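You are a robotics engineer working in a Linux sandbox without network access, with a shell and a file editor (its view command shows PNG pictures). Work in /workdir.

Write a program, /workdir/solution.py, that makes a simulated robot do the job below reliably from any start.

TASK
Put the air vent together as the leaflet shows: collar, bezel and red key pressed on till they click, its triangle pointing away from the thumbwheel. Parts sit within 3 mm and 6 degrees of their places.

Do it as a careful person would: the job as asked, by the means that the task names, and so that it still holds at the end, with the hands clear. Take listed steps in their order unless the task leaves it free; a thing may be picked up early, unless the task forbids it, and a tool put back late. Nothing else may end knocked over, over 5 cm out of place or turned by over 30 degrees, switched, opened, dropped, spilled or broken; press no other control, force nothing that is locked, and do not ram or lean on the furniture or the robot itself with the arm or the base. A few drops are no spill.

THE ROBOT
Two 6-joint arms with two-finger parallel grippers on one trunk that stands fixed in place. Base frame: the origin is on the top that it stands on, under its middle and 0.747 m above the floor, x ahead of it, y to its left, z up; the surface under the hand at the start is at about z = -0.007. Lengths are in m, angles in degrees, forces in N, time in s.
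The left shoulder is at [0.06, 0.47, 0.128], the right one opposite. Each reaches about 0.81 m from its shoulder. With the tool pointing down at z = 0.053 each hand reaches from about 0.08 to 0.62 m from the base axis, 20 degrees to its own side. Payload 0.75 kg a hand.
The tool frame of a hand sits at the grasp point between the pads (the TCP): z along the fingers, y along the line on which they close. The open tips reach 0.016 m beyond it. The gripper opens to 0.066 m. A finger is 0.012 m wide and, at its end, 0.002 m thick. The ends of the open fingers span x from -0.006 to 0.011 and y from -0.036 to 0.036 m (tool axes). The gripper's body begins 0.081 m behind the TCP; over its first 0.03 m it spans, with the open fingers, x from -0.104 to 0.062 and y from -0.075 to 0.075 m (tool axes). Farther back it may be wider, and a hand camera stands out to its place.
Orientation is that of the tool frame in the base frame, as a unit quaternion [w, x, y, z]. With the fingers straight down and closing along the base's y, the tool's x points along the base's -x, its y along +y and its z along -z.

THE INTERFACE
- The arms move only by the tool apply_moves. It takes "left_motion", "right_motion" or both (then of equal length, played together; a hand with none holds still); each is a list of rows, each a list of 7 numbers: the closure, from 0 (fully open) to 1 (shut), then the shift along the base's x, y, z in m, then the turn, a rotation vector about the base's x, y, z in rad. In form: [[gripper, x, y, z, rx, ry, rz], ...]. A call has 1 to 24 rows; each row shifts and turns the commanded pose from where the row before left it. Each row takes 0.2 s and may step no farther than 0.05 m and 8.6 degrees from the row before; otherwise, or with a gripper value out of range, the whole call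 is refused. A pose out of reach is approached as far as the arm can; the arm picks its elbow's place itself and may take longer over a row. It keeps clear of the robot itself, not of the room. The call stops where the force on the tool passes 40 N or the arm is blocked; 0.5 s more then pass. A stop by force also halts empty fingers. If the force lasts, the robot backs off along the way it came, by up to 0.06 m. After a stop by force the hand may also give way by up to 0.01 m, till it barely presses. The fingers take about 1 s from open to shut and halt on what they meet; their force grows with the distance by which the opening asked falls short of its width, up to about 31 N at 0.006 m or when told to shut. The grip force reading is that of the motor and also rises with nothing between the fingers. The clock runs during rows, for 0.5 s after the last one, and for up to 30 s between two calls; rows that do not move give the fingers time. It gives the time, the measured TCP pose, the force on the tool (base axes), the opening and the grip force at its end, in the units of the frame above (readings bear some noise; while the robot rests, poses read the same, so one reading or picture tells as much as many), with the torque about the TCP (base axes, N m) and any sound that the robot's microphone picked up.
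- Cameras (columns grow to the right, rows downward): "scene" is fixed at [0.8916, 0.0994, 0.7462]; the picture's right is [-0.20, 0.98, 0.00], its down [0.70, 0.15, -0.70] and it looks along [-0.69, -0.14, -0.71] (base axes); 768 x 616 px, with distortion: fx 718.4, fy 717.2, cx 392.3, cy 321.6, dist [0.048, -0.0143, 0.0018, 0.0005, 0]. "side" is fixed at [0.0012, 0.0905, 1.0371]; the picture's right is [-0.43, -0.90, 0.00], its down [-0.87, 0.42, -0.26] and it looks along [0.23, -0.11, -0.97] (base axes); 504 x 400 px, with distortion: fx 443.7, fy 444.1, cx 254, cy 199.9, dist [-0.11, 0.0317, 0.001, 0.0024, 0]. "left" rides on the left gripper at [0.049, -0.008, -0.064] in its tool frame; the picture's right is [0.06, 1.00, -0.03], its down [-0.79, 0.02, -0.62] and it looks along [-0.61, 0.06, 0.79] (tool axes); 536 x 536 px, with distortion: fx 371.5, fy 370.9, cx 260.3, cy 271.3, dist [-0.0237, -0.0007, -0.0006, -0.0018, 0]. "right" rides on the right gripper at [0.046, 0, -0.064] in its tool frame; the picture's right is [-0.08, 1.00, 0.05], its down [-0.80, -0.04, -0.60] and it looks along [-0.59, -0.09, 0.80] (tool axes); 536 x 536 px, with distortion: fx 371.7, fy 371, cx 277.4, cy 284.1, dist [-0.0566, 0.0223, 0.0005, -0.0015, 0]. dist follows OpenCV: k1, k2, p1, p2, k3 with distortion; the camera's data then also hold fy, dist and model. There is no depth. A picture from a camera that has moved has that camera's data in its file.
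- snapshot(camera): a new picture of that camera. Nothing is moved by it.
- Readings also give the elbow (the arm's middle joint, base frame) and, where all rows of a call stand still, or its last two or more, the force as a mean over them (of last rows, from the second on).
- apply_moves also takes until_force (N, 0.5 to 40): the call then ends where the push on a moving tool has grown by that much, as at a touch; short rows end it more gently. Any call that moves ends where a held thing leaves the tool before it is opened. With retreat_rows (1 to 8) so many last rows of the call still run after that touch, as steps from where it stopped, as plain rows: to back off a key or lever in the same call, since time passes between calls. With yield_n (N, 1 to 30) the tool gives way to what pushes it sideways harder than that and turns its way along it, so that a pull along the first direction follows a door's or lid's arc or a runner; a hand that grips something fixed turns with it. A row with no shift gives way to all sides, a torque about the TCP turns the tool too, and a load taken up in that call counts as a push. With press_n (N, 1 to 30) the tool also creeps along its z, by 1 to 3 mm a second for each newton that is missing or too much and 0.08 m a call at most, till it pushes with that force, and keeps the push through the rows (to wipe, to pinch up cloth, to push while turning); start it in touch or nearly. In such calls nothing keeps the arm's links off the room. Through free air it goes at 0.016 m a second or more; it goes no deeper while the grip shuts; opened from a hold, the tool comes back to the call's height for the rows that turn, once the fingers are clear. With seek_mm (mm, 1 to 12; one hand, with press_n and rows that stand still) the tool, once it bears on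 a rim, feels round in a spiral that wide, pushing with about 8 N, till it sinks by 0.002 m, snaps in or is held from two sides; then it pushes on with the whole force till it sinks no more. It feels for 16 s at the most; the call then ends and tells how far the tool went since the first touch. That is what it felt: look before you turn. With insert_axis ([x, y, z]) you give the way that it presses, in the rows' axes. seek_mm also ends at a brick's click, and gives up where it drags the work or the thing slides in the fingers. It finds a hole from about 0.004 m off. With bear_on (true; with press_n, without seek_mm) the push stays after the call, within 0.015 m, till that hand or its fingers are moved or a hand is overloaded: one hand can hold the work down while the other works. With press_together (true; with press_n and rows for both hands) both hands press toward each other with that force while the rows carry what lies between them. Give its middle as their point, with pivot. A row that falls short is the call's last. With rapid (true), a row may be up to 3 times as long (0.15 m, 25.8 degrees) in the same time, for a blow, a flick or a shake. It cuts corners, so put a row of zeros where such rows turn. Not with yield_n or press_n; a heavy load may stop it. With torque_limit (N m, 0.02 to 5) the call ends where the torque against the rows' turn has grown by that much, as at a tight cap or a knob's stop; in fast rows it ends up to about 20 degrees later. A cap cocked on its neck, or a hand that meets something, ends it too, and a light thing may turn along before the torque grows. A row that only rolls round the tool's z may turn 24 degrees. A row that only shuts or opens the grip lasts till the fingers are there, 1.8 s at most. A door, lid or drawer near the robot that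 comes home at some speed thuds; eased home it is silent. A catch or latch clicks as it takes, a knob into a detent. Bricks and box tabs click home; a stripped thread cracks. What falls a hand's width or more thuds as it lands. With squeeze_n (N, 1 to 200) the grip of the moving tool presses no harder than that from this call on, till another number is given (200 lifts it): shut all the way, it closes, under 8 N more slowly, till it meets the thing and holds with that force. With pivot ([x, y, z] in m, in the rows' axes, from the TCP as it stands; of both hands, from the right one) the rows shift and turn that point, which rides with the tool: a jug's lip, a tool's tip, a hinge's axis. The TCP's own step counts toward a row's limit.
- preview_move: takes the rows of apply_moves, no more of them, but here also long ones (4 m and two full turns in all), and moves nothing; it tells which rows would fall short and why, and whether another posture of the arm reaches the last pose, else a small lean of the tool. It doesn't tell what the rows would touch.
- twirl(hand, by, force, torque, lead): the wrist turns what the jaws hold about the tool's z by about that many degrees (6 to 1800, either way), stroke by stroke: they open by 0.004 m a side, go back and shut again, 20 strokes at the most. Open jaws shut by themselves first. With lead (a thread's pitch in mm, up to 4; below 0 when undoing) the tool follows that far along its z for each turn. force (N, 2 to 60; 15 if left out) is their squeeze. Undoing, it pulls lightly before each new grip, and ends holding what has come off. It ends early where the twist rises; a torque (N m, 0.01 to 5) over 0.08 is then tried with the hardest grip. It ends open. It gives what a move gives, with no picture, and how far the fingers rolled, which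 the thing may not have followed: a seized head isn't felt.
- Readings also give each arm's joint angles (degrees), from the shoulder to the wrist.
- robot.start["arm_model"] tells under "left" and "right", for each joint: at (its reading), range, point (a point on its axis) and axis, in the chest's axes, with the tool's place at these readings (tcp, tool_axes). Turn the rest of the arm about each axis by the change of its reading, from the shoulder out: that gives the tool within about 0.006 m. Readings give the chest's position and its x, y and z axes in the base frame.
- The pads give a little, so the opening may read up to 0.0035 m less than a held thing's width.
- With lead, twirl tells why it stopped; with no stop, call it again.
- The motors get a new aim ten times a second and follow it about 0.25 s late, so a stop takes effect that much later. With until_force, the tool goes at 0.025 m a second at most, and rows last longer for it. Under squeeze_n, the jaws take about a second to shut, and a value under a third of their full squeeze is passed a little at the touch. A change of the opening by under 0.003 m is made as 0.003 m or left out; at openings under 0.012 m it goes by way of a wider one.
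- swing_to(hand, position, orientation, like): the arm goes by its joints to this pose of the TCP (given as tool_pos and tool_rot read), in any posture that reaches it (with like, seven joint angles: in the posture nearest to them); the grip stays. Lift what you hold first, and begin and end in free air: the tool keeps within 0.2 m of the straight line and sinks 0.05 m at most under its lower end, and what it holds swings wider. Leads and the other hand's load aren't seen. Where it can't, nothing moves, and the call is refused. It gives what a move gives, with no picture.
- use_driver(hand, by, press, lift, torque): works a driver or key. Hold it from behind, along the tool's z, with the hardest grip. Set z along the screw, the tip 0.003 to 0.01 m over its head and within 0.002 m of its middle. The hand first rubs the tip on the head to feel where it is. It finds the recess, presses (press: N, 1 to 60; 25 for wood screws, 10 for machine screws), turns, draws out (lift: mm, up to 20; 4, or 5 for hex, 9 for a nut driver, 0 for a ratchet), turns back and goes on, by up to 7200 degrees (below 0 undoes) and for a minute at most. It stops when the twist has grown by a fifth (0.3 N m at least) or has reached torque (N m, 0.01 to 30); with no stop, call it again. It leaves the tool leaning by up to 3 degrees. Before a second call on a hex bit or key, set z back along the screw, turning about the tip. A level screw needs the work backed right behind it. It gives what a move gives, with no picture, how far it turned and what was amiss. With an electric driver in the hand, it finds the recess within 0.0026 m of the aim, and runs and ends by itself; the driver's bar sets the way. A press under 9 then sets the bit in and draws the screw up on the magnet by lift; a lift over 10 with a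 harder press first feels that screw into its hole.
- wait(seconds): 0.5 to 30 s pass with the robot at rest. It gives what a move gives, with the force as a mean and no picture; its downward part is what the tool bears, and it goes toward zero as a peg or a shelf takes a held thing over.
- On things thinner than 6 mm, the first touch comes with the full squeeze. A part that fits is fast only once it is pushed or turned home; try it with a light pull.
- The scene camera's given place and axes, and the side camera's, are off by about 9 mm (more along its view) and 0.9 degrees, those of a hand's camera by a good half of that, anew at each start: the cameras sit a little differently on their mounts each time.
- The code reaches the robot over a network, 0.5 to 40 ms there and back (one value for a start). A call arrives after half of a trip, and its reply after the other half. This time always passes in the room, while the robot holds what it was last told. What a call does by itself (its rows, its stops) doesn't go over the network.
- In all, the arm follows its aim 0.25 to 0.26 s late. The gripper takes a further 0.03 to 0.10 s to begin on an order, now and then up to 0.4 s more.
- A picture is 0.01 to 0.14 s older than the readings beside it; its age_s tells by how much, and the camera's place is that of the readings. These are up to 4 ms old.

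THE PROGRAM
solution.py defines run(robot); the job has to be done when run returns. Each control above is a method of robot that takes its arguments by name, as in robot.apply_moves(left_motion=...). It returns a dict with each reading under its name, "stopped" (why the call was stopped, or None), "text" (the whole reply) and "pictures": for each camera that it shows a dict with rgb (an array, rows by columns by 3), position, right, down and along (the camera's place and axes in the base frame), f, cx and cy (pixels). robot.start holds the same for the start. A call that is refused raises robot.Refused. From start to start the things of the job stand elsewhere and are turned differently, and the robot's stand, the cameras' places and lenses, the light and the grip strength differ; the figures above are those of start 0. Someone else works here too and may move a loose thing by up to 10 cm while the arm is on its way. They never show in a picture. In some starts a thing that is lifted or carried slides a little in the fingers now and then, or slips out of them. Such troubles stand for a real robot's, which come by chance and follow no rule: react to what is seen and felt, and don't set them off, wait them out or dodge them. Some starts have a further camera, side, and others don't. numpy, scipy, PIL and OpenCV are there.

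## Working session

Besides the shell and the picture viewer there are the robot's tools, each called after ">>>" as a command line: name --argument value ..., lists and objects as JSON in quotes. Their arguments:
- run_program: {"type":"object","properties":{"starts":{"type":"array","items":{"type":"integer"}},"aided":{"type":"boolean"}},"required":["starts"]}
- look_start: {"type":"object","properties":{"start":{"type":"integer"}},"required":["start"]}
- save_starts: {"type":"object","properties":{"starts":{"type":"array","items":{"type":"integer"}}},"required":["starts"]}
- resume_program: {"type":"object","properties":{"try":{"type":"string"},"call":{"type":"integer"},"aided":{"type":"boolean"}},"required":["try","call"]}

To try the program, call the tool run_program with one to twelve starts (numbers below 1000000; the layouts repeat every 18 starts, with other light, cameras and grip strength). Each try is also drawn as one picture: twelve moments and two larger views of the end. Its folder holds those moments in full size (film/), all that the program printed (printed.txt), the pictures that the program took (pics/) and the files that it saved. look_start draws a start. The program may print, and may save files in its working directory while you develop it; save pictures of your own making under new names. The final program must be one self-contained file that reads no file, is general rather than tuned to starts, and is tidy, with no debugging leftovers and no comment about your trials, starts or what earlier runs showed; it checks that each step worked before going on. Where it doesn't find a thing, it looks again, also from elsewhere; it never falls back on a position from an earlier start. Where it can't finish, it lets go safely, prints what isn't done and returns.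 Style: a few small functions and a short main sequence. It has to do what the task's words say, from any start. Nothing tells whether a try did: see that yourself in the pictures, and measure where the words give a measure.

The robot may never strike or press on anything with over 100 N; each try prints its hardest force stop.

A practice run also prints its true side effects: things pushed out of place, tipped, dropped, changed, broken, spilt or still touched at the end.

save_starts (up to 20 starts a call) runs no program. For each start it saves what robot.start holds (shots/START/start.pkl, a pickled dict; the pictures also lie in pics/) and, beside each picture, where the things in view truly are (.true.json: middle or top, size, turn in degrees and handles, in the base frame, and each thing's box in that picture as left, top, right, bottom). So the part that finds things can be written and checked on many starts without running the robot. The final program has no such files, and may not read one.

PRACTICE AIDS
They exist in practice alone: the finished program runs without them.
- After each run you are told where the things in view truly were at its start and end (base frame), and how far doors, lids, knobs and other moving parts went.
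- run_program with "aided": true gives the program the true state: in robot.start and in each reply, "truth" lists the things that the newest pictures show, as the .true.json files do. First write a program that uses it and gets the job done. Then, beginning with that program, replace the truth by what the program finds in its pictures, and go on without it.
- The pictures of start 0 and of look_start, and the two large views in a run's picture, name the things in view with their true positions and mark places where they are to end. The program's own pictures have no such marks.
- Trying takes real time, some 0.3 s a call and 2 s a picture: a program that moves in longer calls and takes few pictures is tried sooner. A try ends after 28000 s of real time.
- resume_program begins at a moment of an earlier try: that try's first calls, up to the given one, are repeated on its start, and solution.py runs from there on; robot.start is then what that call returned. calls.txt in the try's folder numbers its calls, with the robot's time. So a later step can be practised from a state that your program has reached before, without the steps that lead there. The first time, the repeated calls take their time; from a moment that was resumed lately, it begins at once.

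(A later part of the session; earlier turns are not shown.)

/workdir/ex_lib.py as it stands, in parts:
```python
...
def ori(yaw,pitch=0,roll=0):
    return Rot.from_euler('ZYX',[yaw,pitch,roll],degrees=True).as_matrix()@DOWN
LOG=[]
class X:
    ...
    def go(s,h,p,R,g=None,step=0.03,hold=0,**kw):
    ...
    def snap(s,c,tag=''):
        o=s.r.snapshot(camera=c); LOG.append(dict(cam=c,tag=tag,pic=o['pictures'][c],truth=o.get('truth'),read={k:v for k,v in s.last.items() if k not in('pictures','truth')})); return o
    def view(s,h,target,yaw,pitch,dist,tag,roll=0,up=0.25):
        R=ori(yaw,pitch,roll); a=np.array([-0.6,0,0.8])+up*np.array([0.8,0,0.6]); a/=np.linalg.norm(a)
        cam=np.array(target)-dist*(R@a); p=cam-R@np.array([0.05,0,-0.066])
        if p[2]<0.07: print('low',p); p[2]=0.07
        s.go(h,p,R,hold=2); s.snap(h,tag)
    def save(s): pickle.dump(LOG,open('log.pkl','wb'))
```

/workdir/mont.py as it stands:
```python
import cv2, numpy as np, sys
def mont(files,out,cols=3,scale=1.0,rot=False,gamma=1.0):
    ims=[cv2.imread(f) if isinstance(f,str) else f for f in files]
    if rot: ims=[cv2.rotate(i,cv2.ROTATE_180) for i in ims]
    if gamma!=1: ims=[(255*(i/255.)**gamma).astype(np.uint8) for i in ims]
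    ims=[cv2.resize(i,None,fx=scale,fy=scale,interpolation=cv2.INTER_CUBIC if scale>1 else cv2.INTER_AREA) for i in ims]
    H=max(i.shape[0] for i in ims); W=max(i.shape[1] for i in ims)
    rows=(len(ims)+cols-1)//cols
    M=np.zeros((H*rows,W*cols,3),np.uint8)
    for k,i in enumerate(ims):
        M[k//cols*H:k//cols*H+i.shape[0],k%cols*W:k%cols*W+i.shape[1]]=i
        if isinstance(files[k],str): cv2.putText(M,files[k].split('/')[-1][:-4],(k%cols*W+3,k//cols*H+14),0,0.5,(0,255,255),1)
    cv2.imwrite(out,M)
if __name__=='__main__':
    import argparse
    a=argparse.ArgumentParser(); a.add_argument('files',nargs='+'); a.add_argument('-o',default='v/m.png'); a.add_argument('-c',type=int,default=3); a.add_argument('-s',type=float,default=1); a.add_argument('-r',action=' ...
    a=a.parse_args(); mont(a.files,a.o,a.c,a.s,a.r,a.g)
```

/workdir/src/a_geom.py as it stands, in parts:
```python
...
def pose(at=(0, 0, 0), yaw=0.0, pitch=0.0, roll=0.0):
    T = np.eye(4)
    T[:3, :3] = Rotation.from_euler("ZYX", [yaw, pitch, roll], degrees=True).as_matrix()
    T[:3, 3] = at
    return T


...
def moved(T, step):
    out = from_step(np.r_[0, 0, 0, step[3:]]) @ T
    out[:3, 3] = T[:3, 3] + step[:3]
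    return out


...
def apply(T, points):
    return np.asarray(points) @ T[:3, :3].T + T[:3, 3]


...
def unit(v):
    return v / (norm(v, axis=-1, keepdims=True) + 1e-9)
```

View /workdir/v/m.png

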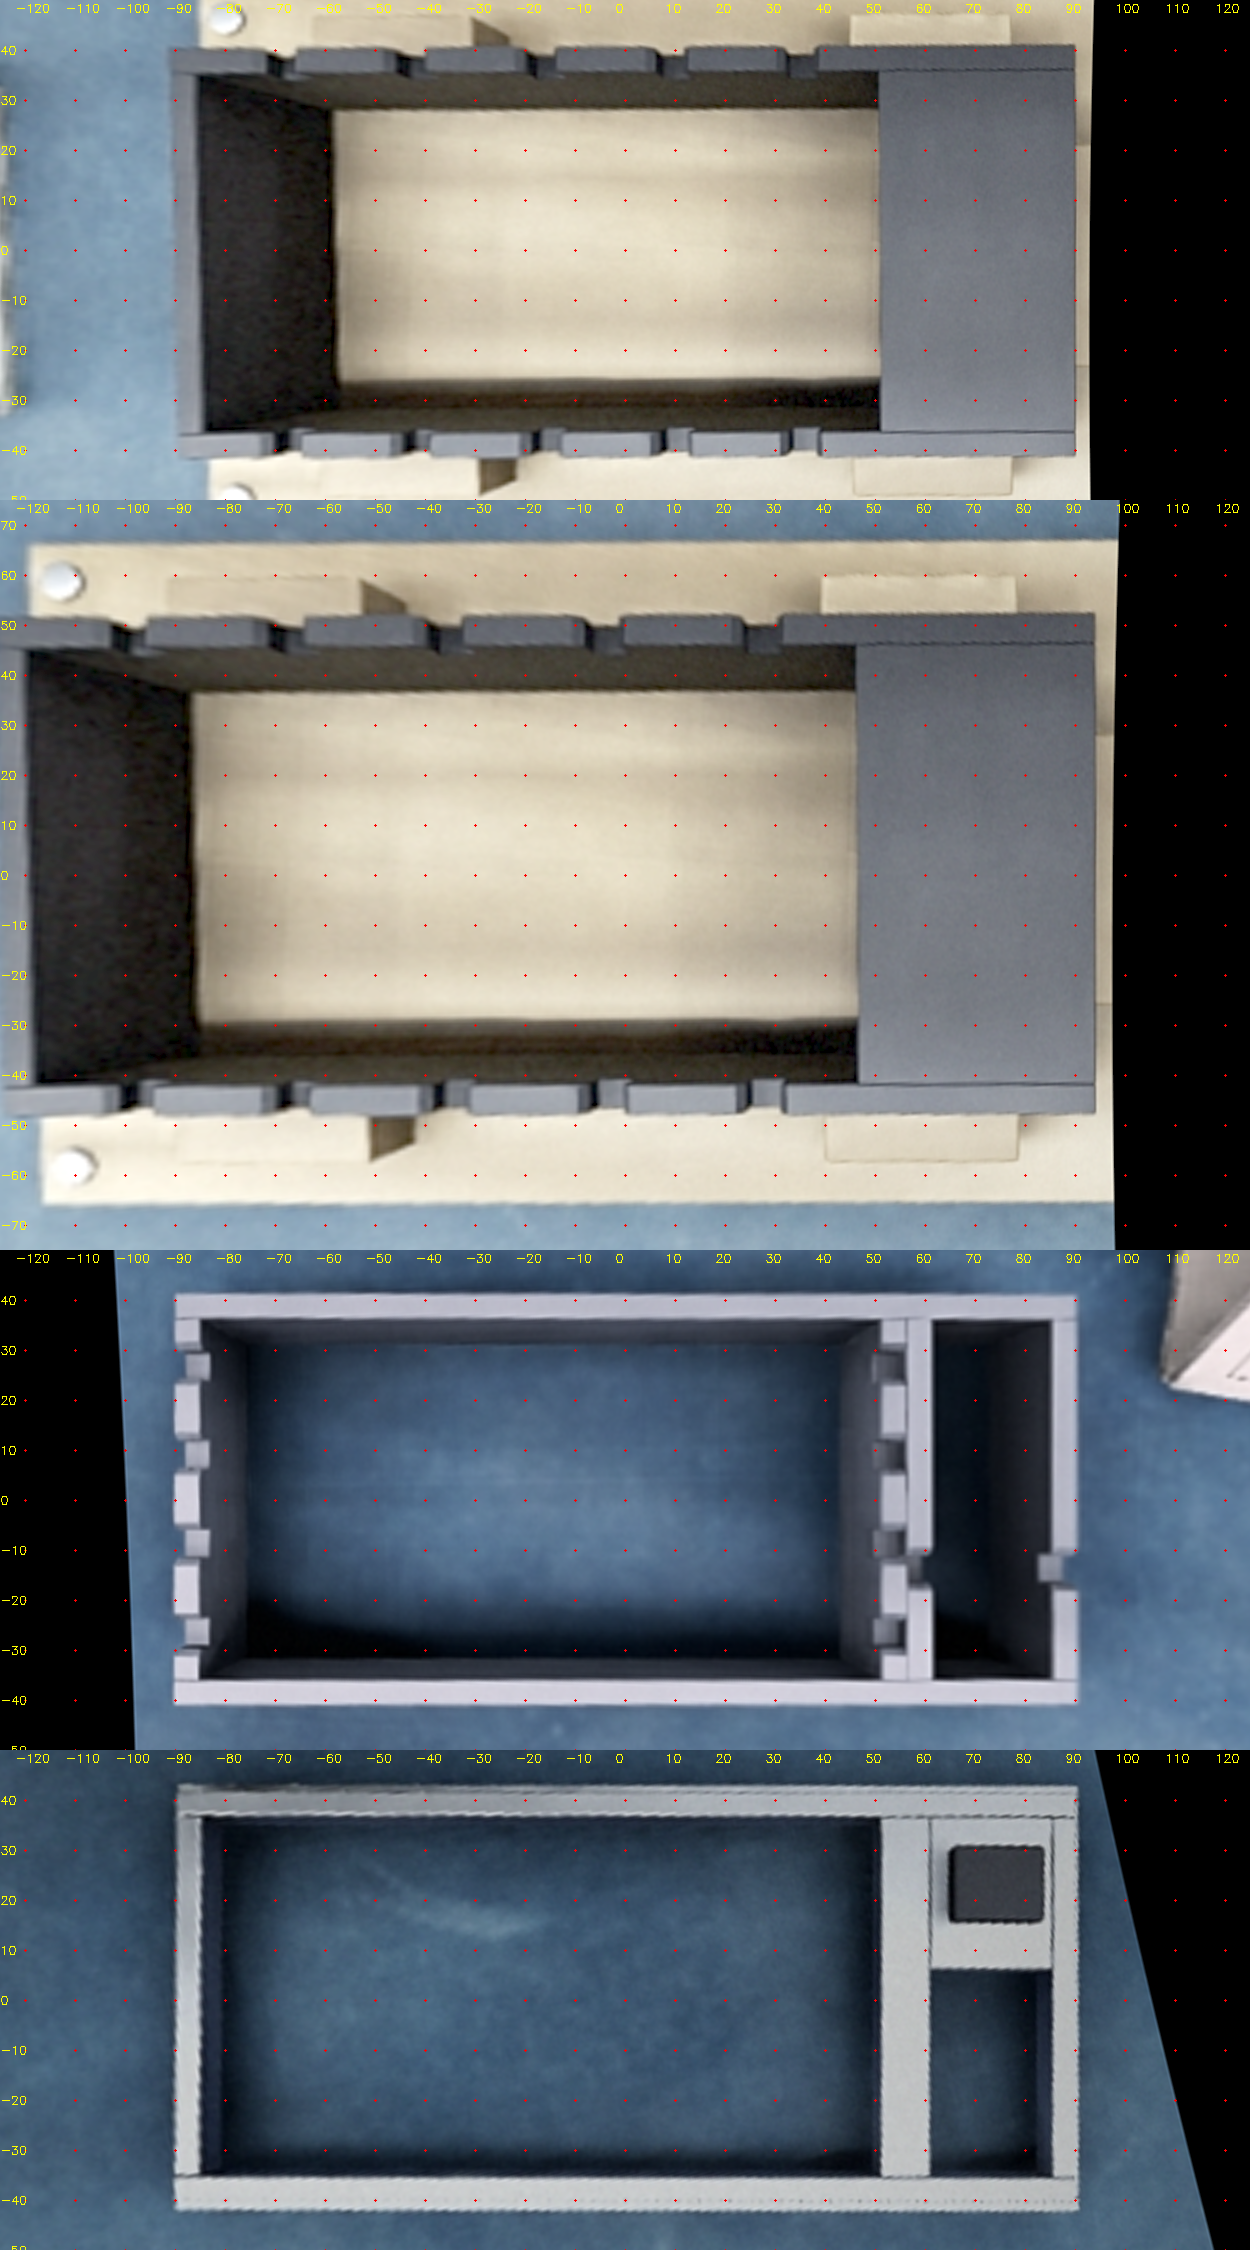

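```bash
cd /workdir; cat > src/b_model.py <<'EOF'

# ---------------------------------------------------------------- shapes

# Rough (red, blue) values of a material's top faces and of its side faces.
PAINTS = {"table": ((60, 120), (60, 120)), "wood": ((200, 125), (120, 60)), "black": ((48, 55), (9, 9)),
          "grey": ((125, 140), (48, 55)), "chrome": ((180, 190), (70, 85)), "white": ((235, 235), (140, 135)),
          "shaded": ((165, 160), (140, 135)), "red": ((220, 45), (150, 20))}
SHADES = np.log(np.array(list(PAINTS.values()), float) + 15)


class Shape:
    """A union of boxes, each with a pose, half sizes and a paint."""

    def __init__(self, boxes=()):
        self.boxes = list(boxes)
        self.poses = np.array([b[0] for b in self.boxes], np.float32).reshape(-1, 4, 4)
        self.halves = np.array([b[1] for b in self.boxes], np.float32).reshape(-1, 3)
        self.paints = np.array([list(PAINTS).index(b[2]) for b in self.boxes], int)
        self._edges = None

    def __add__(self, other):
        return Shape(self.boxes + other.boxes)

    def at(self, T):
        return Shape((T @ B, half, paint) for B, half, paint in self.boxes)

    def scaled(self, by):
        return Shape((pose(B[:3, 3] * (by - 1)) @ B, half * by, paint) for B, half, paint in self.boxes)

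    def local(self, points):
        """The points in every box's own axes: boxes by points by 3."""
        return (np.float32(points)[None] - self.poses[:, None, :3, 3]) @ self.poses[:, :3, :3]

    def distance(self, points):
        return norm(np.maximum(np.abs(self.local(points)) - self.halves[:, None], 0), axis=2).min(0)

    def paint_at(self, points):
        inside = (np.abs(self.local(points)) < self.halves[:, None]).all(2)
        return np.where(inside.any(0), self.paints[inside.argmax(0)], 0)

    def edges(self):
        """Points on the creases and paint borders, and the directions in which these run."""
        if self._edges is None:
            spacing = np.clip(self.halves.max() / 15, 1.5, 3.5)
            found = []
            for B, half, _ in self.boxes:
                for k, a, b in itertools.product(range(3), (-1, 1), (-1, 1)):
                    (along, u, v), size = np.roll(B[:3, :3].T, -k, 0), np.roll(half, -k)
                    n = int(round(2 * size[0] / spacing))
                    middle = B[:3, 3] + a * size[1] * u + b * size[2] * v
                    found += [(middle + size[0] * ((2 * i + 1) / n - 1) * along, along, u, v) for i in range(n)]
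            points, along, u, v = np.array(found).transpose(1, 0, 2)
            around = np.sort([self.paint_at(points + a * u + b * v) for a in (-.3, .3) for b in (-.3, .3)], axis=0)
            solid = (around > 0).sum(0)
            keep = (solid % 2 == 1) | ((solid == 2) & (around[2] != around[3]))
            self._edges = points[keep], along[keep]
        return self._edges

    def cast(self, eye, rays, shrink=0.0):
        """How far along each ray it meets the shape, and the shade there (the table's where it misses)."""
        start = self.local([eye])
        slope = 1 / (np.float32(rays)[None] @ self.poses[:, :3, :3] + np.float32(1e-9))
        middle, reach = -start * slope, np.abs(slope) * (self.halves[:, None] - shrink)
        near, far = middle - reach, middle + reach
        enter = np.maximum(np.maximum(near[..., 0], near[..., 1]), near[..., 2])
        enter[(enter > np.minimum(np.minimum(far[..., 0], far[..., 1]), far[..., 2])) | (enter < 0)] = np.inf
        hit, each = enter.argmin(0), np.arange(len(rays))
        upright = np.abs(self.poses[hit, 2, near[hit, each].argmax(1)]) < 0.5
        return enter[hit, each], SHADES[np.where(enter[hit, each] < np.inf, self.paints[hit], 0), upright.astype(int)]


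def box(xs, ys, zs, paint):
    """A box from three ranges; a single number stands for minus to plus that much."""
    spans = np.array([(-s, s) if np.isscalar(s) else sorted(s) for s in (xs, ys, zs)], float)
    return Shape([(pose(spans.mean(1)), (spans[:, 1] - spans[:, 0]) / 2, paint)])


def union(shapes):
    return Shape(b for shape in shapes for b in shape.boxes)


def twice(shape):
    return shape + shape.at(pose(yaw=180))


def frame(outer, inner, zs, paint):
    return twice(box(outer[0], (inner[1], outer[1]), zs, paint) + box((inner[0], outer[0]), inner[1], zs, paint))


def comb(half, ys, zs, notches, paint):
    """A wall along x with notches in its top."""
    ends = [-half] + [x + side * 3.4 for x in notches for side in (-1, 1)] + [half]
    teeth = [box(ends[i:i + 2], ys, (zs[1] - ND, zs[1]), paint) for i in range(0, len(ends), 2)]
    return union(teeth) + box(half, ys, (zs[0], zs[1] - ND), paint)


def drum(half, radius, sides, paint):
    """A cylinder along x."""
    plank = box(half, radius * np.tan(np.pi / sides), radius, paint)
    return union(plank.at(pose(roll=360 * i / sides)) for i in range(sides // 2))

ND=5.5
EOF
cat > src/c_vision.py <<'EOF'

# ---------------------------------------------------------------- fitting shapes to pictures

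TO_FEATURES = np.array([[0.5, 0.7], [0.5, -0.7]], np.float32)  # log (red, blue) to brightness and warmth


class View:
    """A picture freed of distortion, with its camera's pose and a mask of the pixels that can be used."""

    def __init__(self, picture):
        self.focal = np.array([picture["f"], picture.get("fy", picture["f"])])
        self.centre = np.array([picture["cx"], picture["cy"]])
        K = np.array([[self.focal[0], 0, self.centre[0]], [0, self.focal[1], self.centre[1]], [0, 0, 1]])
        lens, rgb = np.array(picture.get("dist", np.zeros(5)), float), np.ascontiguousarray(picture["rgb"], np.uint8)
        self.rgb = cv2.undistort(rgb, K, lens)
        filled = cv2.undistort(np.full(rgb.shape[:2], 255, np.uint8), K, lens) // 255
        self.mask = cv2.erode(filled, np.ones((7, 7)), borderValue=0)
        self.pose = pose(1000 * np.array(picture["position"]))
        axes = np.column_stack([picture[k] for k in ("right", "down", "along")])
        self.pose[:3, :3] = Rotation.from_matrix(axes).as_matrix()
        self.red_blue = cv2.GaussianBlur(np.float32(self.rgb[..., ::2]), (0, 0), 0.7)
        self.step = 2 if self.pose[2, 3] < 500 else 1
        self._slopes, self._maps = None, {}

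    def project(self, points):
        """Pixels of points given in the camera's frame."""
        return points[..., :2] / np.maximum(points[..., 2:], 1) * self.focal + self.centre

    def usable(self, pixels):
        return read(self.mask, pixels[None], cv2.INTER_NEAREST)[0] > 0

    def edge_map(self, way, hue):
        """From 0 to 1, where an edge faces in one of 16 directions with one of 4 kinds of contrast."""
        if self._slopes is None:
            features = np.log(self.red_blue + 15) @ TO_FEATURES
            features = cv2.GaussianBlur(features, (0, 0), 0.5 * self.step)[::self.step, ::self.step]
            mask = self.mask[::self.step, ::self.step, None]
            self._slopes = [cv2.Sobel(features, -1, 1 - k, k) / 8 * mask for k in (0, 1)]
        if (way, hue) not in self._maps:
            gx, gy = (s @ np.float32([np.cos(hue * np.pi / 4), np.sin(hue * np.pi / 4)]) for s in self._slopes)
            c, s = np.float32([np.cos(way * np.pi / 8), np.sin(way * np.pi / 8)])
            strength = np.clip((c * gx + s * gy - 1.5 * np.abs(c * gy - s * gx) - 0.01) / 0.06, 0, 1)
            self._maps[way, hue] = (cv2.dilate(strength, np.ones((3, 3))) + strength) / 2
        return self._maps[way, hue]


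def read(image, pixels, how=cv2.INTER_LINEAR):
    return cv2.remap(image, np.float32(pixels[..., 0]), np.float32(pixels[..., 1]), how)


def outline(view, shape, T, others=None, most=900):
    """The shape's edge points that should show when it stands at T: points, normals in the picture, contrasts."""
    to_camera = inv(view.pose) @ T
    points, along = shape.edges()
    pixels = view.project(apply(to_camera, points))
    keep = np.flatnonzero(view.usable(pixels))
    keep = np.random.default_rng(0).permutation(keep)[:2 * most]
    points, pixels = points[keep], pixels[keep]
    run = view.project(apply(to_camera, points + along[keep])) - pixels
    normals = unit(run)[:, ::-1] * [1, -1]
    scene = shape + others.at(inv(T)) if others else shape
    eye, depth = inv(to_camera)[:3, 3], apply(to_camera, points)[:, 2:]
    aside = np.c_[normals / view.focal * depth, 0 * depth] @ to_camera[:3, :3] * 1.2
    contrast = (scene.cast(eye, points + aside - eye)[1] - scene.cast(eye, points - aside - eye)[1]) @ TO_FEATURES
    keep = (scene.cast(eye, points - eye, 0.1)[0] > 1) & (norm(contrast, axis=1) > 0.25)
    keep &= norm(run, axis=1) * depth[:, 0] / view.focal[0] > 0.35
    return points[keep], normals[keep], unit(contrast[keep])


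def motion(view, T, points):
    """Pixels of a shape's points, and how they move with a shift and a turn of the shape: points by 2 by 6."""
    arms = points @ T[:3, :3].T
    p = apply(inv(view.pose), arms + T[:3, 3])
    by_shift = (np.eye(2, 3) - (p[:, :2] / p[:, 2:])[..., None] * [0, 0, 1]) * (view.focal / p[:, 2:])[..., None]
    by_shift = by_shift @ view.pose[:3, :3].T
    return view.project(p), np.concatenate([by_shift, np.cross(arms[:, None], by_shift)], axis=2)


def nearest_edges(view, pixels, normals, contrasts, width):
    """For each expected edge, the offset along its normal of the likeliest real one, and its clearness (0 to 1)."""
    offsets = np.arange(-int(2 * width) - 3, int(2 * width) + 4)
    line, side = pixels[:, None] + offsets[:, None] * normals[:, None], normals[:, None, ::-1] * [1.5, -1.5]
    profile = sum(read(view.red_blue, line + k * side) for k in (-1, 0, 1)) / 3
    slope = np.gradient(profile, axis=1) / (profile.mean(1, keepdims=True) + 15)
    slope = (slope @ TO_FEATURES * contrasts[:, None]).sum(2)
    left, mid, right = slope[:, :-2], slope[:, 1:-1], slope[:, 2:]
    peaks = (mid >= left) & (mid > right) & (mid > 0.012) & (read(view.mask, line[:, 1:-1], cv2.INTER_NEAREST) > 0)
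    clear = peaks * mid / (np.abs(mid) + 0.03)
    where = offsets[1:-1] + np.clip((right - left) / (4 * mid - 2 * left - 2 * right + 1e-9), -.5, .5)
    best = np.arange(len(pixels)), (clear * np.exp(-0.5 * (where / width) ** 2)).argmax(1)
    return where[best], clear[best]


def shift_scores(view, pixels, normals, contrasts, reach):
    """How well the edges match for each shift of up to reach (columns, rows) cells of the edge maps."""
    hues = np.round(np.arctan2(contrasts[:, 1], contrasts[:, 0]) * 4 / np.pi).astype(int) % 8
    ways = (np.round(np.arctan2(normals[:, 1], normals[:, 0]) * 8 / np.pi).astype(int) + 8 * (hues // 4)) % 16
    total = np.zeros((2 * reach[1] + 1, 2 * reach[0] + 1), np.float32)
    corners = (np.round(pixels / view.step).astype(int) - reach).tolist()
    for (x, y), way, hue in zip(corners, ways.tolist(), (hues % 4).tolist()):
        patch = view.edge_map(way, hue)[max(y, 0):max(y + len(total), 0), max(x, 0):max(x + len(total[0]), 0)]
        top, left = max(-y, 0), max(-x, 0)
        total[top:top + patch.shape[0], left:left + patch.shape[1]] += patch
    return total / max(len(pixels), 1)


def doubt(shift, turn):
    """The covariance of a pose from its likely errors along and about the base's axes (mm, degrees)."""
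    return np.diag(np.r_[np.ones(3) * shift, np.radians(np.ones(3) * turn)] ** 2)


def rough_fits(view, shape, guess, spread, others, count):
    """The poses within the spread at which the shape's edges match best."""
    points, normals, contrasts = outline(view, shape, guess, others, 250)
    if len(points) < 12:
        return []
    pixels, J = motion(view, guess, points)
    root = np.linalg.cholesky(spread)
    _, sizes, modes = np.linalg.svd(((J - J.mean(0)) @ root).reshape(-1, 6) / len(points) ** .5, full_matrices=False)
    cell = max(1.5 * view.step, np.prod(sizes[:3] + 1) ** (1 / 3) / 1.5)
    grid = np.array(list(itertools.product(*[np.arange(-int(3 * s / cell), int(3 * s / cell) + 1) * cell / s
                                             for s in sizes])))
    reach = np.minimum(3 * norm(J.mean(0) @ root, axis=1) / view.step + 1, 70).astype(int)
    tries = []
    for amounts in grid[np.argsort(norm(grid, axis=1))[:min((norm(grid, axis=1) < 3).sum(), 300)]]:
        bent = motion(view, moved(guess, root @ modes.T @ amounts), points)[0]
        bent += pixels.mean(0) - bent.mean(0)
        _, score, _, peak = cv2.minMaxLoc(shift_scores(view, bent, normals, contrasts, reach))
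        tries.append((score, bent + (peak - reach) * view.step))
    poses = []
    for _, wanted in sorted(tries, key=lambda t: -t[0])[:count]:
        T = guess
        for _ in range(3):
            pixels, J = motion(view, T, points)
            J, miss = J.reshape(-1, 6) / 8, (wanted - pixels).ravel() / 8
            T = moved(T, np.linalg.solve(J.T @ J + inv(spread), J.T @ miss + inv(spread) @ gap(T, guess)))
        poses.append(T)
    return poses


class Fit:
    """A shape's pose in a picture, the share of its edges that were found there, and the pose's covariance."""

    def __init__(self, T, score=0.0, spread=None, count=0):
        self.pose, self.score, self.spread, self.count = T, score, spread, count


def polish(view, shape, T, guess, spread, others):
    """Draws the shape's edges onto those of the picture."""
    prior = inv(spread)
    for widths in ((3, 3, 2, 2), (1.5, 1.5, 1.2, 1.2)):
        points, normals, contrasts = outline(view, shape, T, others)
        if len(points) < 12:
            return Fit(guess)
        for width in widths:
            pixels, J = motion(view, T, points)
            miss, clear = nearest_edges(view, pixels, normals, contrasts, width)
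            J = (J * normals[..., None]).sum(1)
            weighted = J.T * clear / (1 + (miss / width) ** 2) ** 2 / 3
            T = moved(T, np.linalg.solve(weighted @ J + prior, weighted @ miss + prior @ gap(T, guess)))
    found = np.minimum(2 * clear, 1) * np.exp(-0.5 * (miss / (0.4 + 0.5 * view.step)) ** 2)
    return Fit(T, found.mean(), inv(weighted @ J + prior), len(points))


def fit(view, shape, guess, spread, others=None, count=3):
    """Finds a shape near a guess. Others is what else stands in the picture, in the base frame."""
    fits = [polish(view, shape, T, guess, spread, others) for T in rough_fits(view, shape, guess, spread, others, count)]
    return max(fits, key=lambda f: f.score, default=Fit(guess))

EOF
cat > dev.py <<'EOF'
import os
os.environ['OMP_NUM_THREADS']=os.environ['OPENBLAS_NUM_THREADS']='1'
import json, glob, pickle, time, sys
for _f in sorted(glob.glob('/workdir/src/[a-y]_*.py')): exec(compile(open(_f).read(),_f,'exec'))
from mont import mont
np.set_printoptions(precision=2,suppress=True,linewidth=200)
def load(path):
    d=json.load(open(path[:-4]+'.json')); d['rgb']=cv2.imread(path)[:,:,::-1].copy(); return d
def draw(view,items,z=2,gamma=0.7,text='',crop=False):
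    im=(255*(view.rgb[:,:,::-1]/255)**gamma).astype(np.uint8)
    im[view.mask==0]=im[view.mask==0]*0.7+[0,40,0]
    im=cv2.resize(im,None,fx=z,fy=z,interpolation=cv2.INTER_CUBIC); allp=[]
    for k,it in enumerate(items):
        p,n,c=outline(view,*it,most=3000)
        if len(p)==0: continue
        px=motion(view,it[1],p)[0]; m,cl=nearest_edges(view,px,n,c,1.2); allp.append(px)
        for q,nn,mm,cc in zip(px,n,m,cl):
            q=(q+.5)*z-.5; t=np.array([nn[1],-nn[0]])*1.5
            cv2.line(im,tuple(np.int32((q-t)*16)),tuple(np.int32((q+t)*16)),[(0,255,0),(255,255,0),(0,255,255)][k%3] if abs(mm)<1.5 and cc>0.25 else (0,0,255),1,cv2.LINE_AA,4)
    if crop and allp:
        a=np.vstack(allp); lo=np.maximum(a.min(0)-15,0)*z; hi=(a.max(0)+15)*z; im=im[int(lo[1]):int(hi[1]),int(lo[0]):int(hi[0])].copy()
    if view.step==2: im=cv2.rotate(im,cv2.ROTATE_180)
    cv2.putText(im,text,(3,16),0,0.55,(0,255,255),1)
    return im
EOF
cat > models0.py <<'EOF'
from dev import *
import dev
P0=dict(ND=5.5,bx=118,by=66,bt=8,cx0=41,cx1=77,cy=53,ch=15,ex=102,ey=22,vb=34,vt=2,vtop=10.5,sb=66,st=2,stc=2.2,strip=3,tabx=15,tab0=8,pinz=24.8,floor=3,
 ch0=36,sk=2.8,skh=9,bh=14,bskh=9,boss_x=9,boss_y=7.5,boss_h=5,boss_c=22,pad0=6,wr=17,wh=6,hub=4.5,hubh=10,vp=32,sp=30,sl=61,vl=80)
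def build(p):
    g=type('P',(),p); dev.ND=g.ND
    Q=pose(yaw=90)
    housing=twice(box((90.3,g.ex),g.ey,(0,g.ch),'wood')+union(box((s*g.cx0,s*g.cx1),(41.3,g.cy),(0,g.ch),'wood') for s in(-1,1)))+box(g.bx,g.by,(-g.bt,0),'wood')
    housing+=union(comb(90,(s*36,s*41),(0,36),range(-69,36,26),'black') for s in(-1,1))+box((-90,-85),36,(0,36),'black')+box((51,90),36,(0,36),'black')
    vane=box(g.vb,g.vt,(g.vtop-28,g.vtop),'grey')+twice(box((g.vb,40),2,2,'grey'))
    slat=box(g.sb,g.st,(g.vtop-28,g.vtop-g.strip),'black')+box(g.sb,g.stc,(g.vtop-g.strip,g.vtop),'chrome')+twice(box((g.sb,72),2,2,'black'))
    tab=box(g.tabx,4,(g.tab0,g.vtop+6),'chrome')
    def stand(half,length,places): return (twice(comb(length,(half-5,half),(0,28),places,'white'))+box(length,half-5,(0,g.floor),'shaded')).at(Q)
    vp=np.arange(-2,3)*g.vp; sp=np.arange(-1.5,2)*g.sp
    vanes=stand(41,g.vl,vp)+union(vane.at(pose((0,y,g.pinz))) for y in vp)
    slats=stand(73,g.sl,sp)+union(slat.at(pose((0,y,g.pinz))) for y in sp)+tab.at(pose((0,sp[0],g.pinz)))
    sk=(90+g.sk,41+g.sk)
    collar=twice(box(90,(36,41),(6,g.ch0),'grey'))+union(comb(36,(-x-5,-x),(6,g.ch0),n,'grey').at(Q) for x,n in[(-90,(-27,-9,9,27)),(51,(-27,-9,9,27)),(56,(-14,)),(85,(-14,))])+frame(sk,(90,41),(0,g.skh),'grey')
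    bezel=frame((90,41),(85,36),(6,g.bh),'chrome')+frame(sk,(90,41),(0,g.bskh),'chrome')+box((51,61),36,(6,g.bh),'chrome')+box((61,85),(g.pad0,36),(6,g.bh),'chrome')+box(g.boss_x,g.boss_y,(g.bh,g.bh+g.boss_h),'black').at(pose((73,g.boss_c,0)))
    wheel=drum(g.wh,g.wr,24,'black')+drum(g.hubh,g.hub,8,'black')+box(16,2,2,'black')
    return dict(housing=housing,vanes=vanes,slats=slats,collar=collar,bezel=bezel,wheel=wheel)
S=0.987
TR=dict(housing=pose((300,-69,-1.9),-92),vanes=pose((312,181,-9.8),-2),slats=pose((234,-369,-9.8),-95),collar=pose((456,175,-9.8),-78),bezel=pose((404,-296,-9.8),-106),wheel=pose((444,-48,7),-70))
def views():
    L=pickle.load(open('data/004_start6/log.pkl','rb')); F=[f for f in sorted(glob.glob('data/004_start6/pics/*.png')) if '/000_' not in f]
    out=[]
    for l,f in zip(L,F):
        v=View(load(f)); v.log=l; v.name=f[-13:-4]
        if l['cam']=='right': polys=[[(0,0),(92,0),(219,330),(214,374),(0,306)],[(643,0),(608,0),(484,315),(498,357),(643,312)]]
        else: polys=[[(0,0),(76,0),(201,358),(194,398),(0,328)],[(643,0),(566,0),(461,350),(474,391),(643,330)]]
        if l['cam'] in('left','right'):
            for p in polys: cv2.fillPoly(v.mask,[np.int32(535-np.array(p)/1.2)],0)
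        out.append(v)
    return out
if __name__=='__main__':
    M={k:m.scaled(S) for k,m in build(P0).items()}; res=[]
    for v in views():
        tag=v.log['tag']
        if tag not in M: continue
        t=time.time(); f=fit(v,M[tag],TR[tag],doubt(10,2.5)); 
        cam=TR[tag]@inv(f.pose)@v.pose; g=gap(v.pose,cam)
        print(v.name,tag,round(f.score,2),f.count,'cam err',g[:3],np.degrees(g[3:]),'t',round(time.time()-t,2))
        res.append((v.name,tag,f.pose,f.score))
        cv2.imwrite(f'v/f_{tag}_{v.name.strip("/")}.png',draw(v,[(M[tag],f.pose)],2,crop=True))
    pickle.dump(res,open('data/fits0.pkl','wb'))
EOF
python3 models0.py
```

```text
003_right housing 0.84 519 cam err [-0.55  0.86 -4.85] [ 0.32 -0.51 -0.15] t 0.34
006_right housing 0.88 436 cam err [-0.31 -0.8  -4.94] [ 0.65 -0.43 -0.28] t 0.31
008_right housing 0.87 405 cam err [-0.07  0.67 -4.53] [ 0.06 -0.57 -0.26] t 0.31
010_right housing 0.85 676 cam err [ 1.78 -1.11 -5.36] [ 0.25 -0.17 -0.04] t 0.38
012_right housing 0.85 668 cam err [ 1.9  -2.47 -5.57] [ 0.26 -0.12  0.24] t 0.34
015_right housing 0.88 568 cam err [ 0.03  0.29 -5.63] [ 0.77 -0.45 -0.11] t 0.31
017_right housing 0.88 506 cam err [ 0.1   0.69 -5.85] [ 1.1   0.04 -0.06] t 0.28
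019_right housing 0.88 547 cam err [ 0.55 -0.7  -6.75] [1.02 0.07 0.23] t 0.29
022_right housing 0.84 581 cam err [-0.11  0.73 -5.97] [ 0.96  0.64 -0.07] t 0.3
024_right housing 0.83 672 cam err [ 0.52  1.71 -4.3 ] [ 1.09 -0.09 -0.47] t 0.34
027_right slats 0.78 551 cam err [-0.64  2.09 -6.15] [ 0.1  -0.69 -0.97] t 0.14
029_right slats 0.71 581 cam err [ 0.42 -0.4  -7.29] [ 0.44 -0.17 -1.14] t 0.29
031_right slats 0.73 664 cam err [-1.57 -0.83 -7.11] [ 1.22 -1.41 -1.02] t 0.29
034_right slats 0.79 567 cam err [ 0.53 -2.03 -7.94] [ 2.09 -0.27 -0.83] t 0.23
036_right slats 0.63 458 cam err [-1.67  5.08 -4.84] [-0.38  0.01 -1.38] t 0.3
038_right slats 0.72 657 cam err [-2.44 -3.39 -8.42] [ 2.06 -0.21 -0.79] t 0.3
041_right slats 0.71 741 cam err [-1.35  2.35 -6.11] [ 1.38 -0.71 -1.26] t 0.3
043_right slats 0.69 569 cam err [-0.69 -0.77 -6.9 ] [ 1.59  0.52 -0.83] t 0.22
045_right bezel 0.71 508 cam err [-0.87 -0.42 -5.59] [ 1.11 -0.15 -0.9 ] t 0.18
048_right bezel 0.82 582 cam err [-2.31  1.97 -4.21] [ 1.32 -0.55 -1.58] t 0.26
050_right bezel 0.75 422 cam err [ 0.33  0.82 -4.35] [ 1.1  -0.46 -1.3 ] t 0.27
052_right bezel 0.76 468 cam err [ 0.02  0.64 -4.18] [ 0.41 -0.72 -1.15] t 0.14
055_right bezel 0.76 310 cam err [-0.01 -0.29 -4.41] [ 0.61 -0.36 -1.28] t 0.17
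057_right bezel 0.79 546 cam err [ 1.42  0.42 -3.97] [ 0.83 -0.58 -1.02] t 0.29
059_right bezel 0.73 343 cam err [ 1.45 -0.5  -4.49] [ 0.79 -0.65 -1.19] t 0.31
062_right bezel 0.77 516 cam err [ 2.14 -0.37 -3.75] [ 0.25 -0.2  -1.23] t 0.28
064_right wheel 0.83 138 cam err [ 1.96  0.39 -4.92] [ 0.31 -0.41  0.01] t 0.05
066_right wheel 0.83 142 cam err [ 3.31 -0.13 -2.48] [ 0.05  0.39 -0.3 ] t 0.04
069_right wheel 0.76 145 cam err [-0.36  0.36 -1.36] [ 0.39 -0.15 -1.02] t 0.04
071_right wheel 0.79 150 cam err [ 0.02  3.84 -0.11] [-0.68 -0.58  0.15] t 0.04
/075_left vanes 0.8 416 cam err [-1.04 -1.54  4.97] [ 4.61  0.02 -0.57] t 0.19
/077_left vanes 0.69 311 cam err [-0.9  -0.27  5.96] [ 4.22  0.5  -1.2 ] t 0.26
/080_left vanes 0.66 568 cam err [0.84 0.98 1.45] [ 2.6  -1.79 -0.13] t 0.29
/082_left vanes 0.74 550 cam err [-0.04  5.7   5.94] [ 3.91 -0.64 -0.42] t 0.29
/084_left vanes 0.79 552 cam err [3.73 7.18 7.94] [ 4.22 -0.45 -0.59] t 0.26
/087_left vanes 0.76 509 cam err [ 3.76  3.48 11.8 ] [ 4.09 -1.86  0.15] t 0.24
/089_left vanes 0.73 526 cam err [8.16 6.67 6.97] [ 3.96 -0.92 -0.15] t 0.28
/092_left collar 0.74 519 cam err [-4.12  0.01 11.66] [ 4.34 -1.27  2.2 ] t 0.24
/094_left collar 0.7 331 cam err [-1.49  4.    7.92] [ 4.36 -0.55  0.96] t 0.26
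/096_left collar 0.77 596 cam err [-3.27  3.82  2.45] [ 3.59  1.64 -1.02] t 0.28
/099_left collar 0.84 447 cam err [-3.52  1.66  6.68] [ 4.32 -0.1   0.6 ] t 0.23
/101_left collar 0.77 446 cam err [-7.73 -5.93  4.43] [4.49 0.51 1.1 ] t 0.23
/103_left collar 0.77 461 cam err [-10.3   -5.04   3.41] [4.46 0.53 1.3 ] t 0.25
/106_left collar 0.79 195 cam err [-3.09 -2.92  5.57] [3.52 1.17 0.15] t 0.25
/108_left collar 0.72 408 cam err [ -2.78  -9.32 -14.79] [ 3.77 -4.36  1.26] t 0.26
/110_left collar 0.87 311 cam err [-0.34 -7.1   0.79] [ 3.81 -0.16  1.02] t 0.24
```

```bash
cd /workdir; cat > bundle.py <<'EOF'
from models0 import *
from scipy.spatial import cKDTree
def bundle(build,p,obs,S,iters=5,sig=2.0,keys=None):
    keys=keys or list(p); p0=dict(p); p=dict(p)
    for it in range(iters):
        M={k:m.scaled(S) for k,m in build(p).items()}
        D={k:np.zeros((len(m.edges()[0]),3,len(keys))) for k,m in M.items()}
        for i,k in enumerate(keys):
            q=dict(p); q[k]+=0.004
            for n,m in build(q).items():
                m=m.scaled(S)
                if np.allclose(m.halves,M[n].halves,atol=1e-5,rtol=0) and np.allclose(m.poses,M[n].poses,atol=1e-5,rtol=0): continue
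                a=M[n].edges()[0]; b=m.edges()[0]; d,j=cKDTree(b).query(a); D[n][:,:,i]=(b[j]-a)/0.004*(d<0.03)[:,None]
        A=np.eye(len(keys))/sig**2; B=np.array([p0[k]-p[k] for k in keys])/sig**2; sc=[]
        w_=[3,2.5,2,1.5,1.2,1.2,1.2,1.2][it]
        for o in obs:
            v,tag,T=o[:3]; f=polish(v,M[tag],T,T,doubt(5,2),None); T=o[2]=f.pose; sc.append(f.score)
            pts,n,c=outline(v,M[tag],T,most=3000); px,J=motion(v,T,pts); miss,cl=nearest_edges(v,px,n,c,w_)
            J=(J*n[...,None]).sum(1); j=cKDTree(M[tag].edges()[0]).query(pts)[1]
            Jp=np.einsum('ni,nik->nk',J[:,:3]@T[:3,:3],D[tag][j]); w=cl/(1+(miss/w_)**2)**2
            Hpp=J.T*w@J+inv(doubt(5,2))*.3; Hpk=J.T*w@Jp
            A+=Jp.T*w@Jp-Hpk.T@inv(Hpp)@Hpk; B+=Jp.T*w@miss-Hpk.T@inv(Hpp)@(J.T*w@miss)
        d=np.linalg.solve(A,B)
        for k,x in zip(keys,d): p[k]+=x*1.2
        print(it,np.mean(sc))
    print({k:round(float(p[k]),2) for k in keys}); print(np.sqrt(np.diag(inv(A))))
    return p
if __name__=='__main__':
    V={v.name:v for v in views()}
    obs=[[V[n],t,T] for n,t,T,s in pickle.load(open('data/fits0.pkl','rb'))]
    p=bundle(build,{k:v+0.013 for k,v in P0.items()},obs,S,7)
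    pickle.dump((p,[(o[0].name,o[1],o[2]) for o in obs]),open('data/fits1.pkl','wb'))
    M={k:m.scaled(S) for k,m in build(p).items()}
    for v,tag,T in obs: cv2.imwrite(f'v/f_{tag}_{v.name.strip("/")}.png',draw(v,[(M[tag],T)],2,crop=True))
EOF
time python3 bundle.py; python3 mont.py v/f_housing_012* v/f_slats_041* v/f_vanes_080* v/f_collar_096* v/f_bezel_057* v/f_vanes_084* -c 2
```

```text
0 0.7800929707070828
1 0.8221466975564201
2 0.8230499015179693
3 0.8238530833351988
4 0.8240751594198512
5 0.824128390488058
6 0.8242458032691791
{'ND': 6.18, 'bx': 117.8, 'by': 65.79, 'bt': 7.21, 'cx0': 42.38, 'cx1': 77.85, 'cy': 53.61, 'ch': 14.99, 'ex': 102.59, 'ey': 24.77, 'vb': 35.03, 'vt': 1.69, 'vtop': 10.66, 'sb': 66.11, 'st': 0.65, 'stc': 1.97, 'strip': 0.41, 'tabx': 14.36, 'tab0': 5.16, 'pinz': 24.75, 'floor': 3.65, 'ch0': 37.07, 'sk': 2.73, 'skh': 8.45, 'bh': 17.06, 'bskh': 10.78, 'boss_x': 8.76, 'boss_y': 7.32, 'boss_h': 4.72, 'boss_c': 22.06, 'pad0': 5.62, 'wr': 16.97, 'wh': 6.0, 'hub': 4.78, 'hubh': 11.01, 'vp': 32.0, 'sp': 29.95, 'sl': 60.97, 'vl': 80.04}
[0.07 0.05 0.02 0.14 0.07 0.14 0.05 0.1  0.09 0.13 0.06 0.03 0.13 0.07 0.04 0.02 0.09 0.13 0.29 0.12 0.18 0.15 0.03 0.22 0.16 0.18 0.06 0.06 0.16 0.08 0.08 0.19 0.05 0.07 0.1  0.03 0.02 0.05 0.07]
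real	0m14.280s
user	0m14.146s
sys	0m0.300s
```

View /workdir/v/m.png

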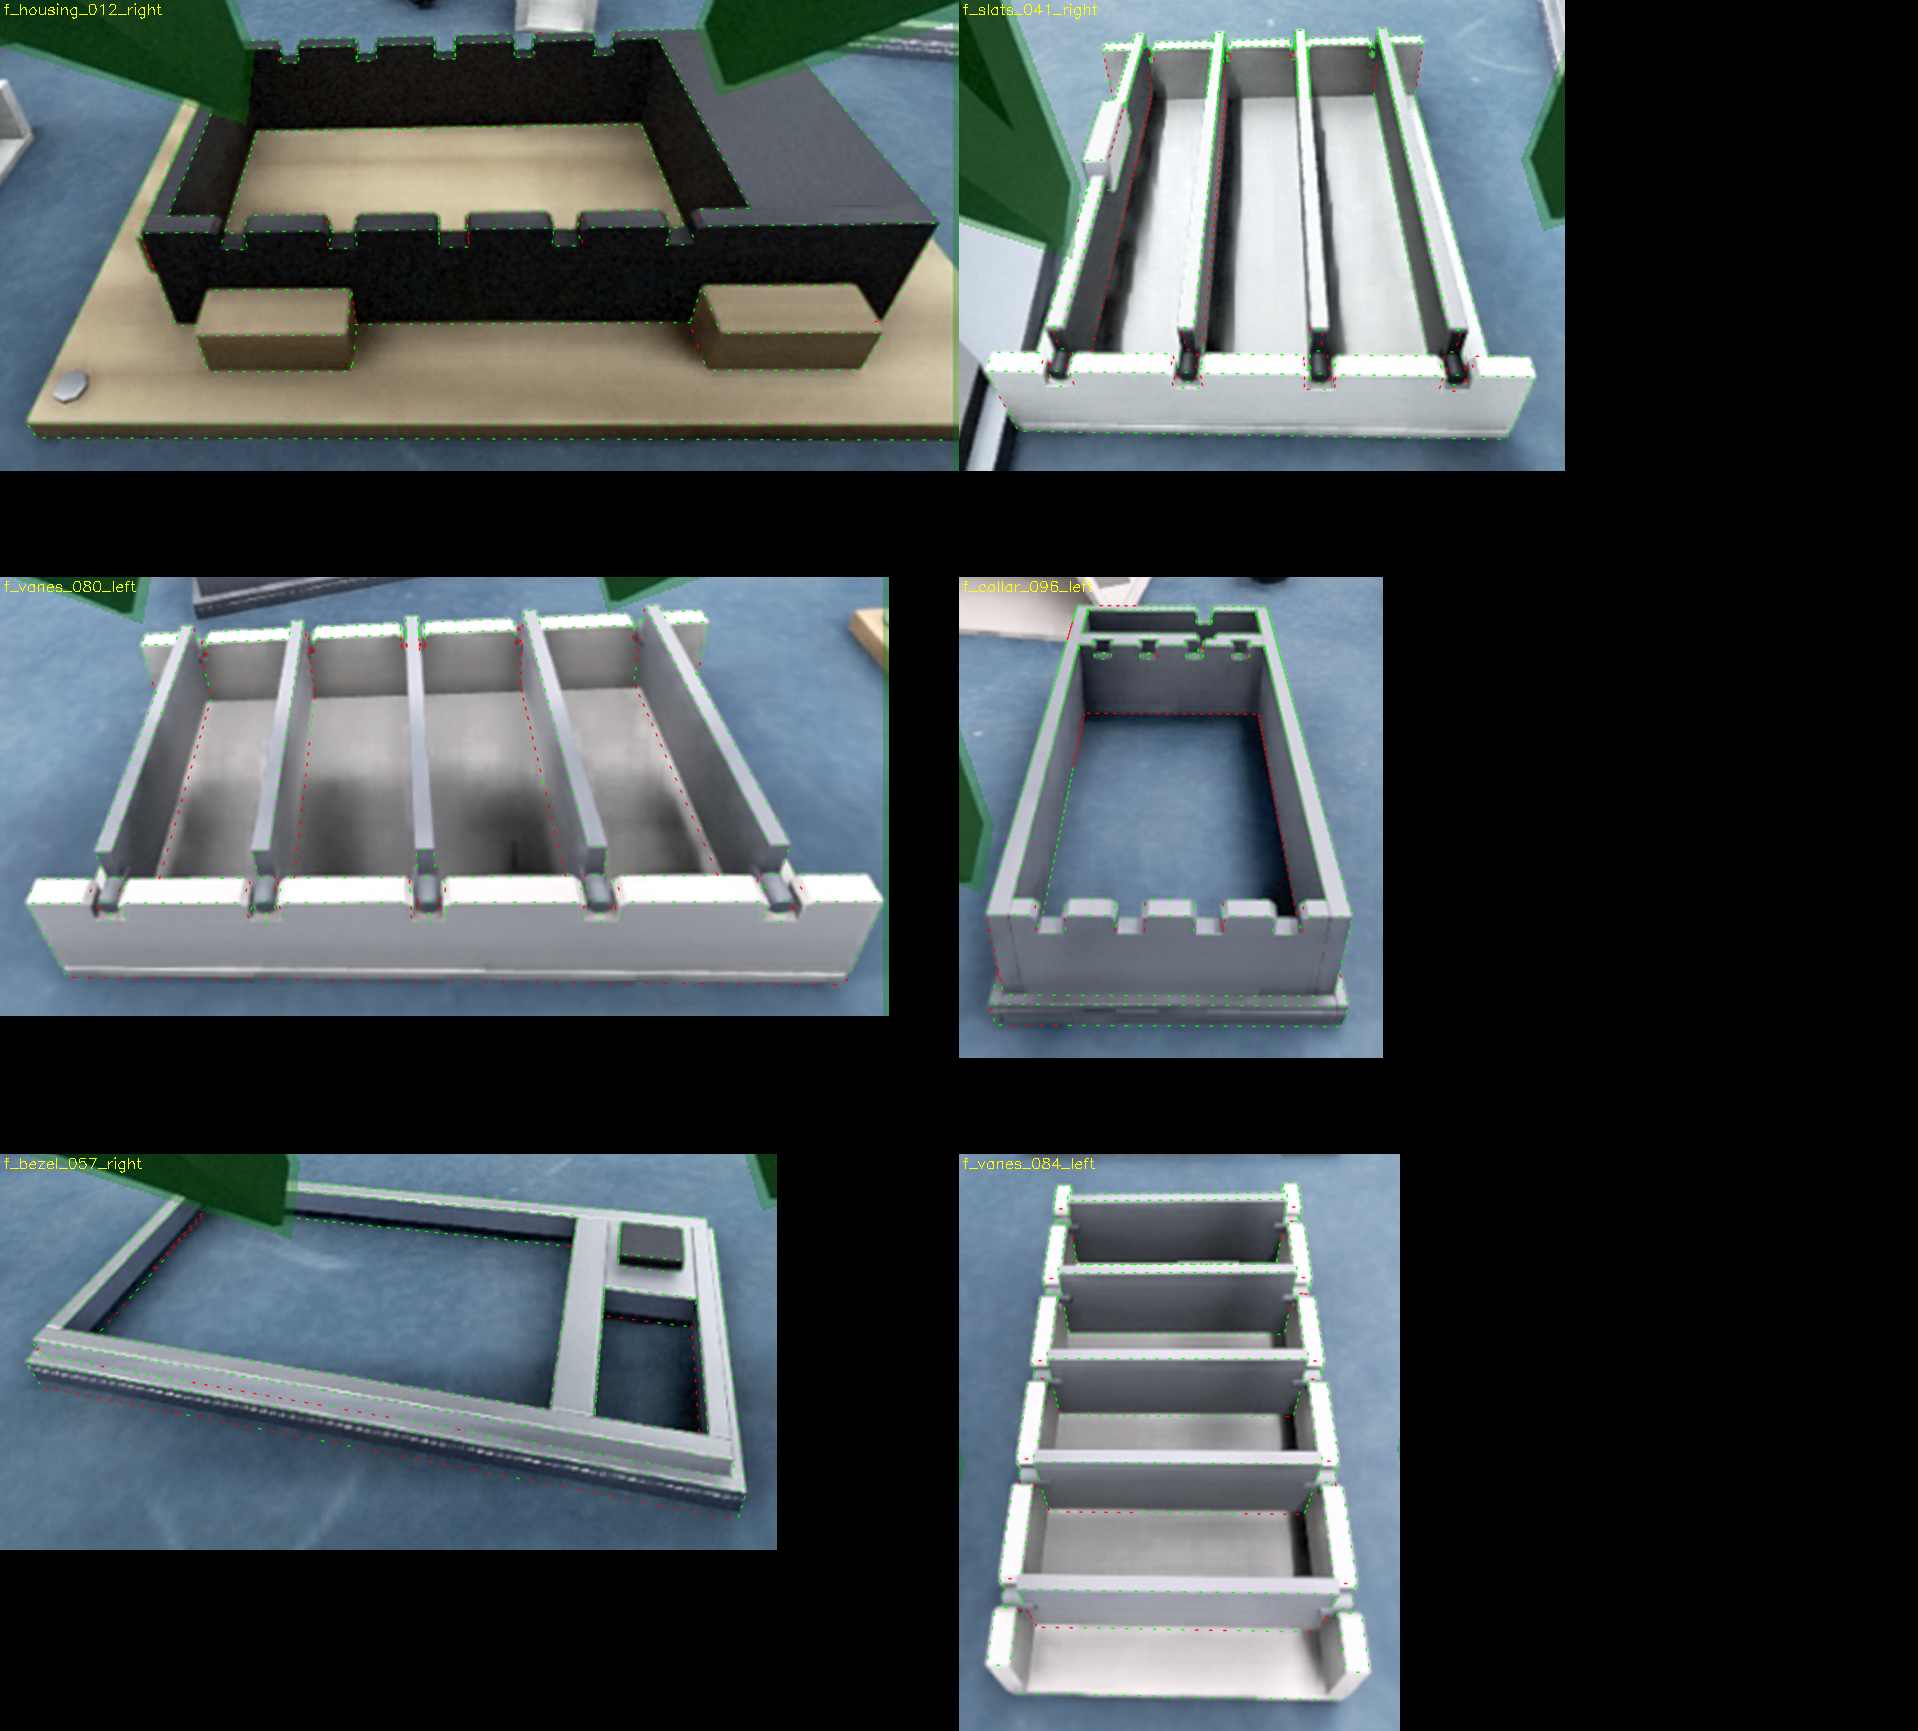

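```bash
cd /workdir; cat ex_lib.py - > solution.py <<'EOF'
def run(robot):
    import builtins
    x=X(robot); D=[]
    x.go('left',[0.25,0.35,0.22],ori(0))
    x.go('right',[0.30,-0.25,0.2],ori(0))
    # fingers against the leaflet
    for h,y in(('right',-0.12),('left',-0.02)):
        x.go(h,[0.42,y,0.17],ori(5,-30))
        x.go(h,[0.50,y,0.15],ori(5 if h=='right' else -35,-30))
        for g in (0,0.25,0.5,0.7,0.85,1.0):
            x.go(h,*x.cmd[h],g=g,hold=4); x.snap(h,'fingers')
        x.go(h,[0.3,np.sign(y+0.05)*0.3,0.2],ori(0),g=0)
    x.go('right',[0.27,-0.05,0.13],ori(0),g=0.8)
    x.view('left',[0.27,-0.05,0.14],-90,-45,0.17,'side',up=0.1)
    x.go('right',[0.27,-0.05,0.13],ori(-90),g=0.8); x.snap('left','side')
    x.go('right',[0.27,-0.05,0.13],ori(-90),g=1,hold=4); x.snap('left','side')
    x.view('left',[0.27,-0.05,0.18],-90,-45,0.3,'side',up=0.1)
    x.go('right',[0.27,-0.05,0.13],ori(0),g=0); x.snap('left','side')
    x.go('right',[0.25,-0.35,0.2],ori(0))
    rng=np.random.default_rng(0)
    for h,p0,R0 in(('left',[0.3,0.0,0.09],ori(0)),('right',[0.2,-0.3,0.09],ori(90)),('right',[0.3,-0.05,0.09],ori(90))):
        p0=np.array(p0)
        seq=[np.zeros(3)]*2
        for ax in range(3):
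            for v in (2,4,6,8,10,8,6,4,2,0,-2,-4,-6,-8,-10,-5,0):
                e=np.zeros(3); e[ax]=v/1000; seq.append(e)
        for e in seq:
            o=x.go(h,p0+e,R0); D.append((h,x.cmd[h],{k:v for k,v in o.items() if k not in('truth','pictures')}))
        for i in range(25):
            o=x.go(h,p0+rng.normal(0,0.006,3),Rot.from_rotvec(rng.normal(0,0.025,3)).as_matrix()@R0); D.append((h,x.cmd[h],{k:v for k,v in o.items() if k not in('truth','pictures')}))
            if i%5==0: o=robot.wait(seconds=3); D.append((h,x.cmd[h],{k:v for k,v in o.items() if k not in('truth','pictures')}))
        x.go(h,[0.25,0.35*(1 if h=='left' else -1),0.2],ori(0))
    o=x.go('left',[0.3,-0.2,0.2],ori(0)); print(o['text'])
    for l in LOG: l['pic']=dict(l['pic']); l['pic'].pop('rgb')
    x.save(); pickle.dump((robot.start['arm_model'],D),open('moves.pkl','wb'))
EOF
```

```text
(no output)
```

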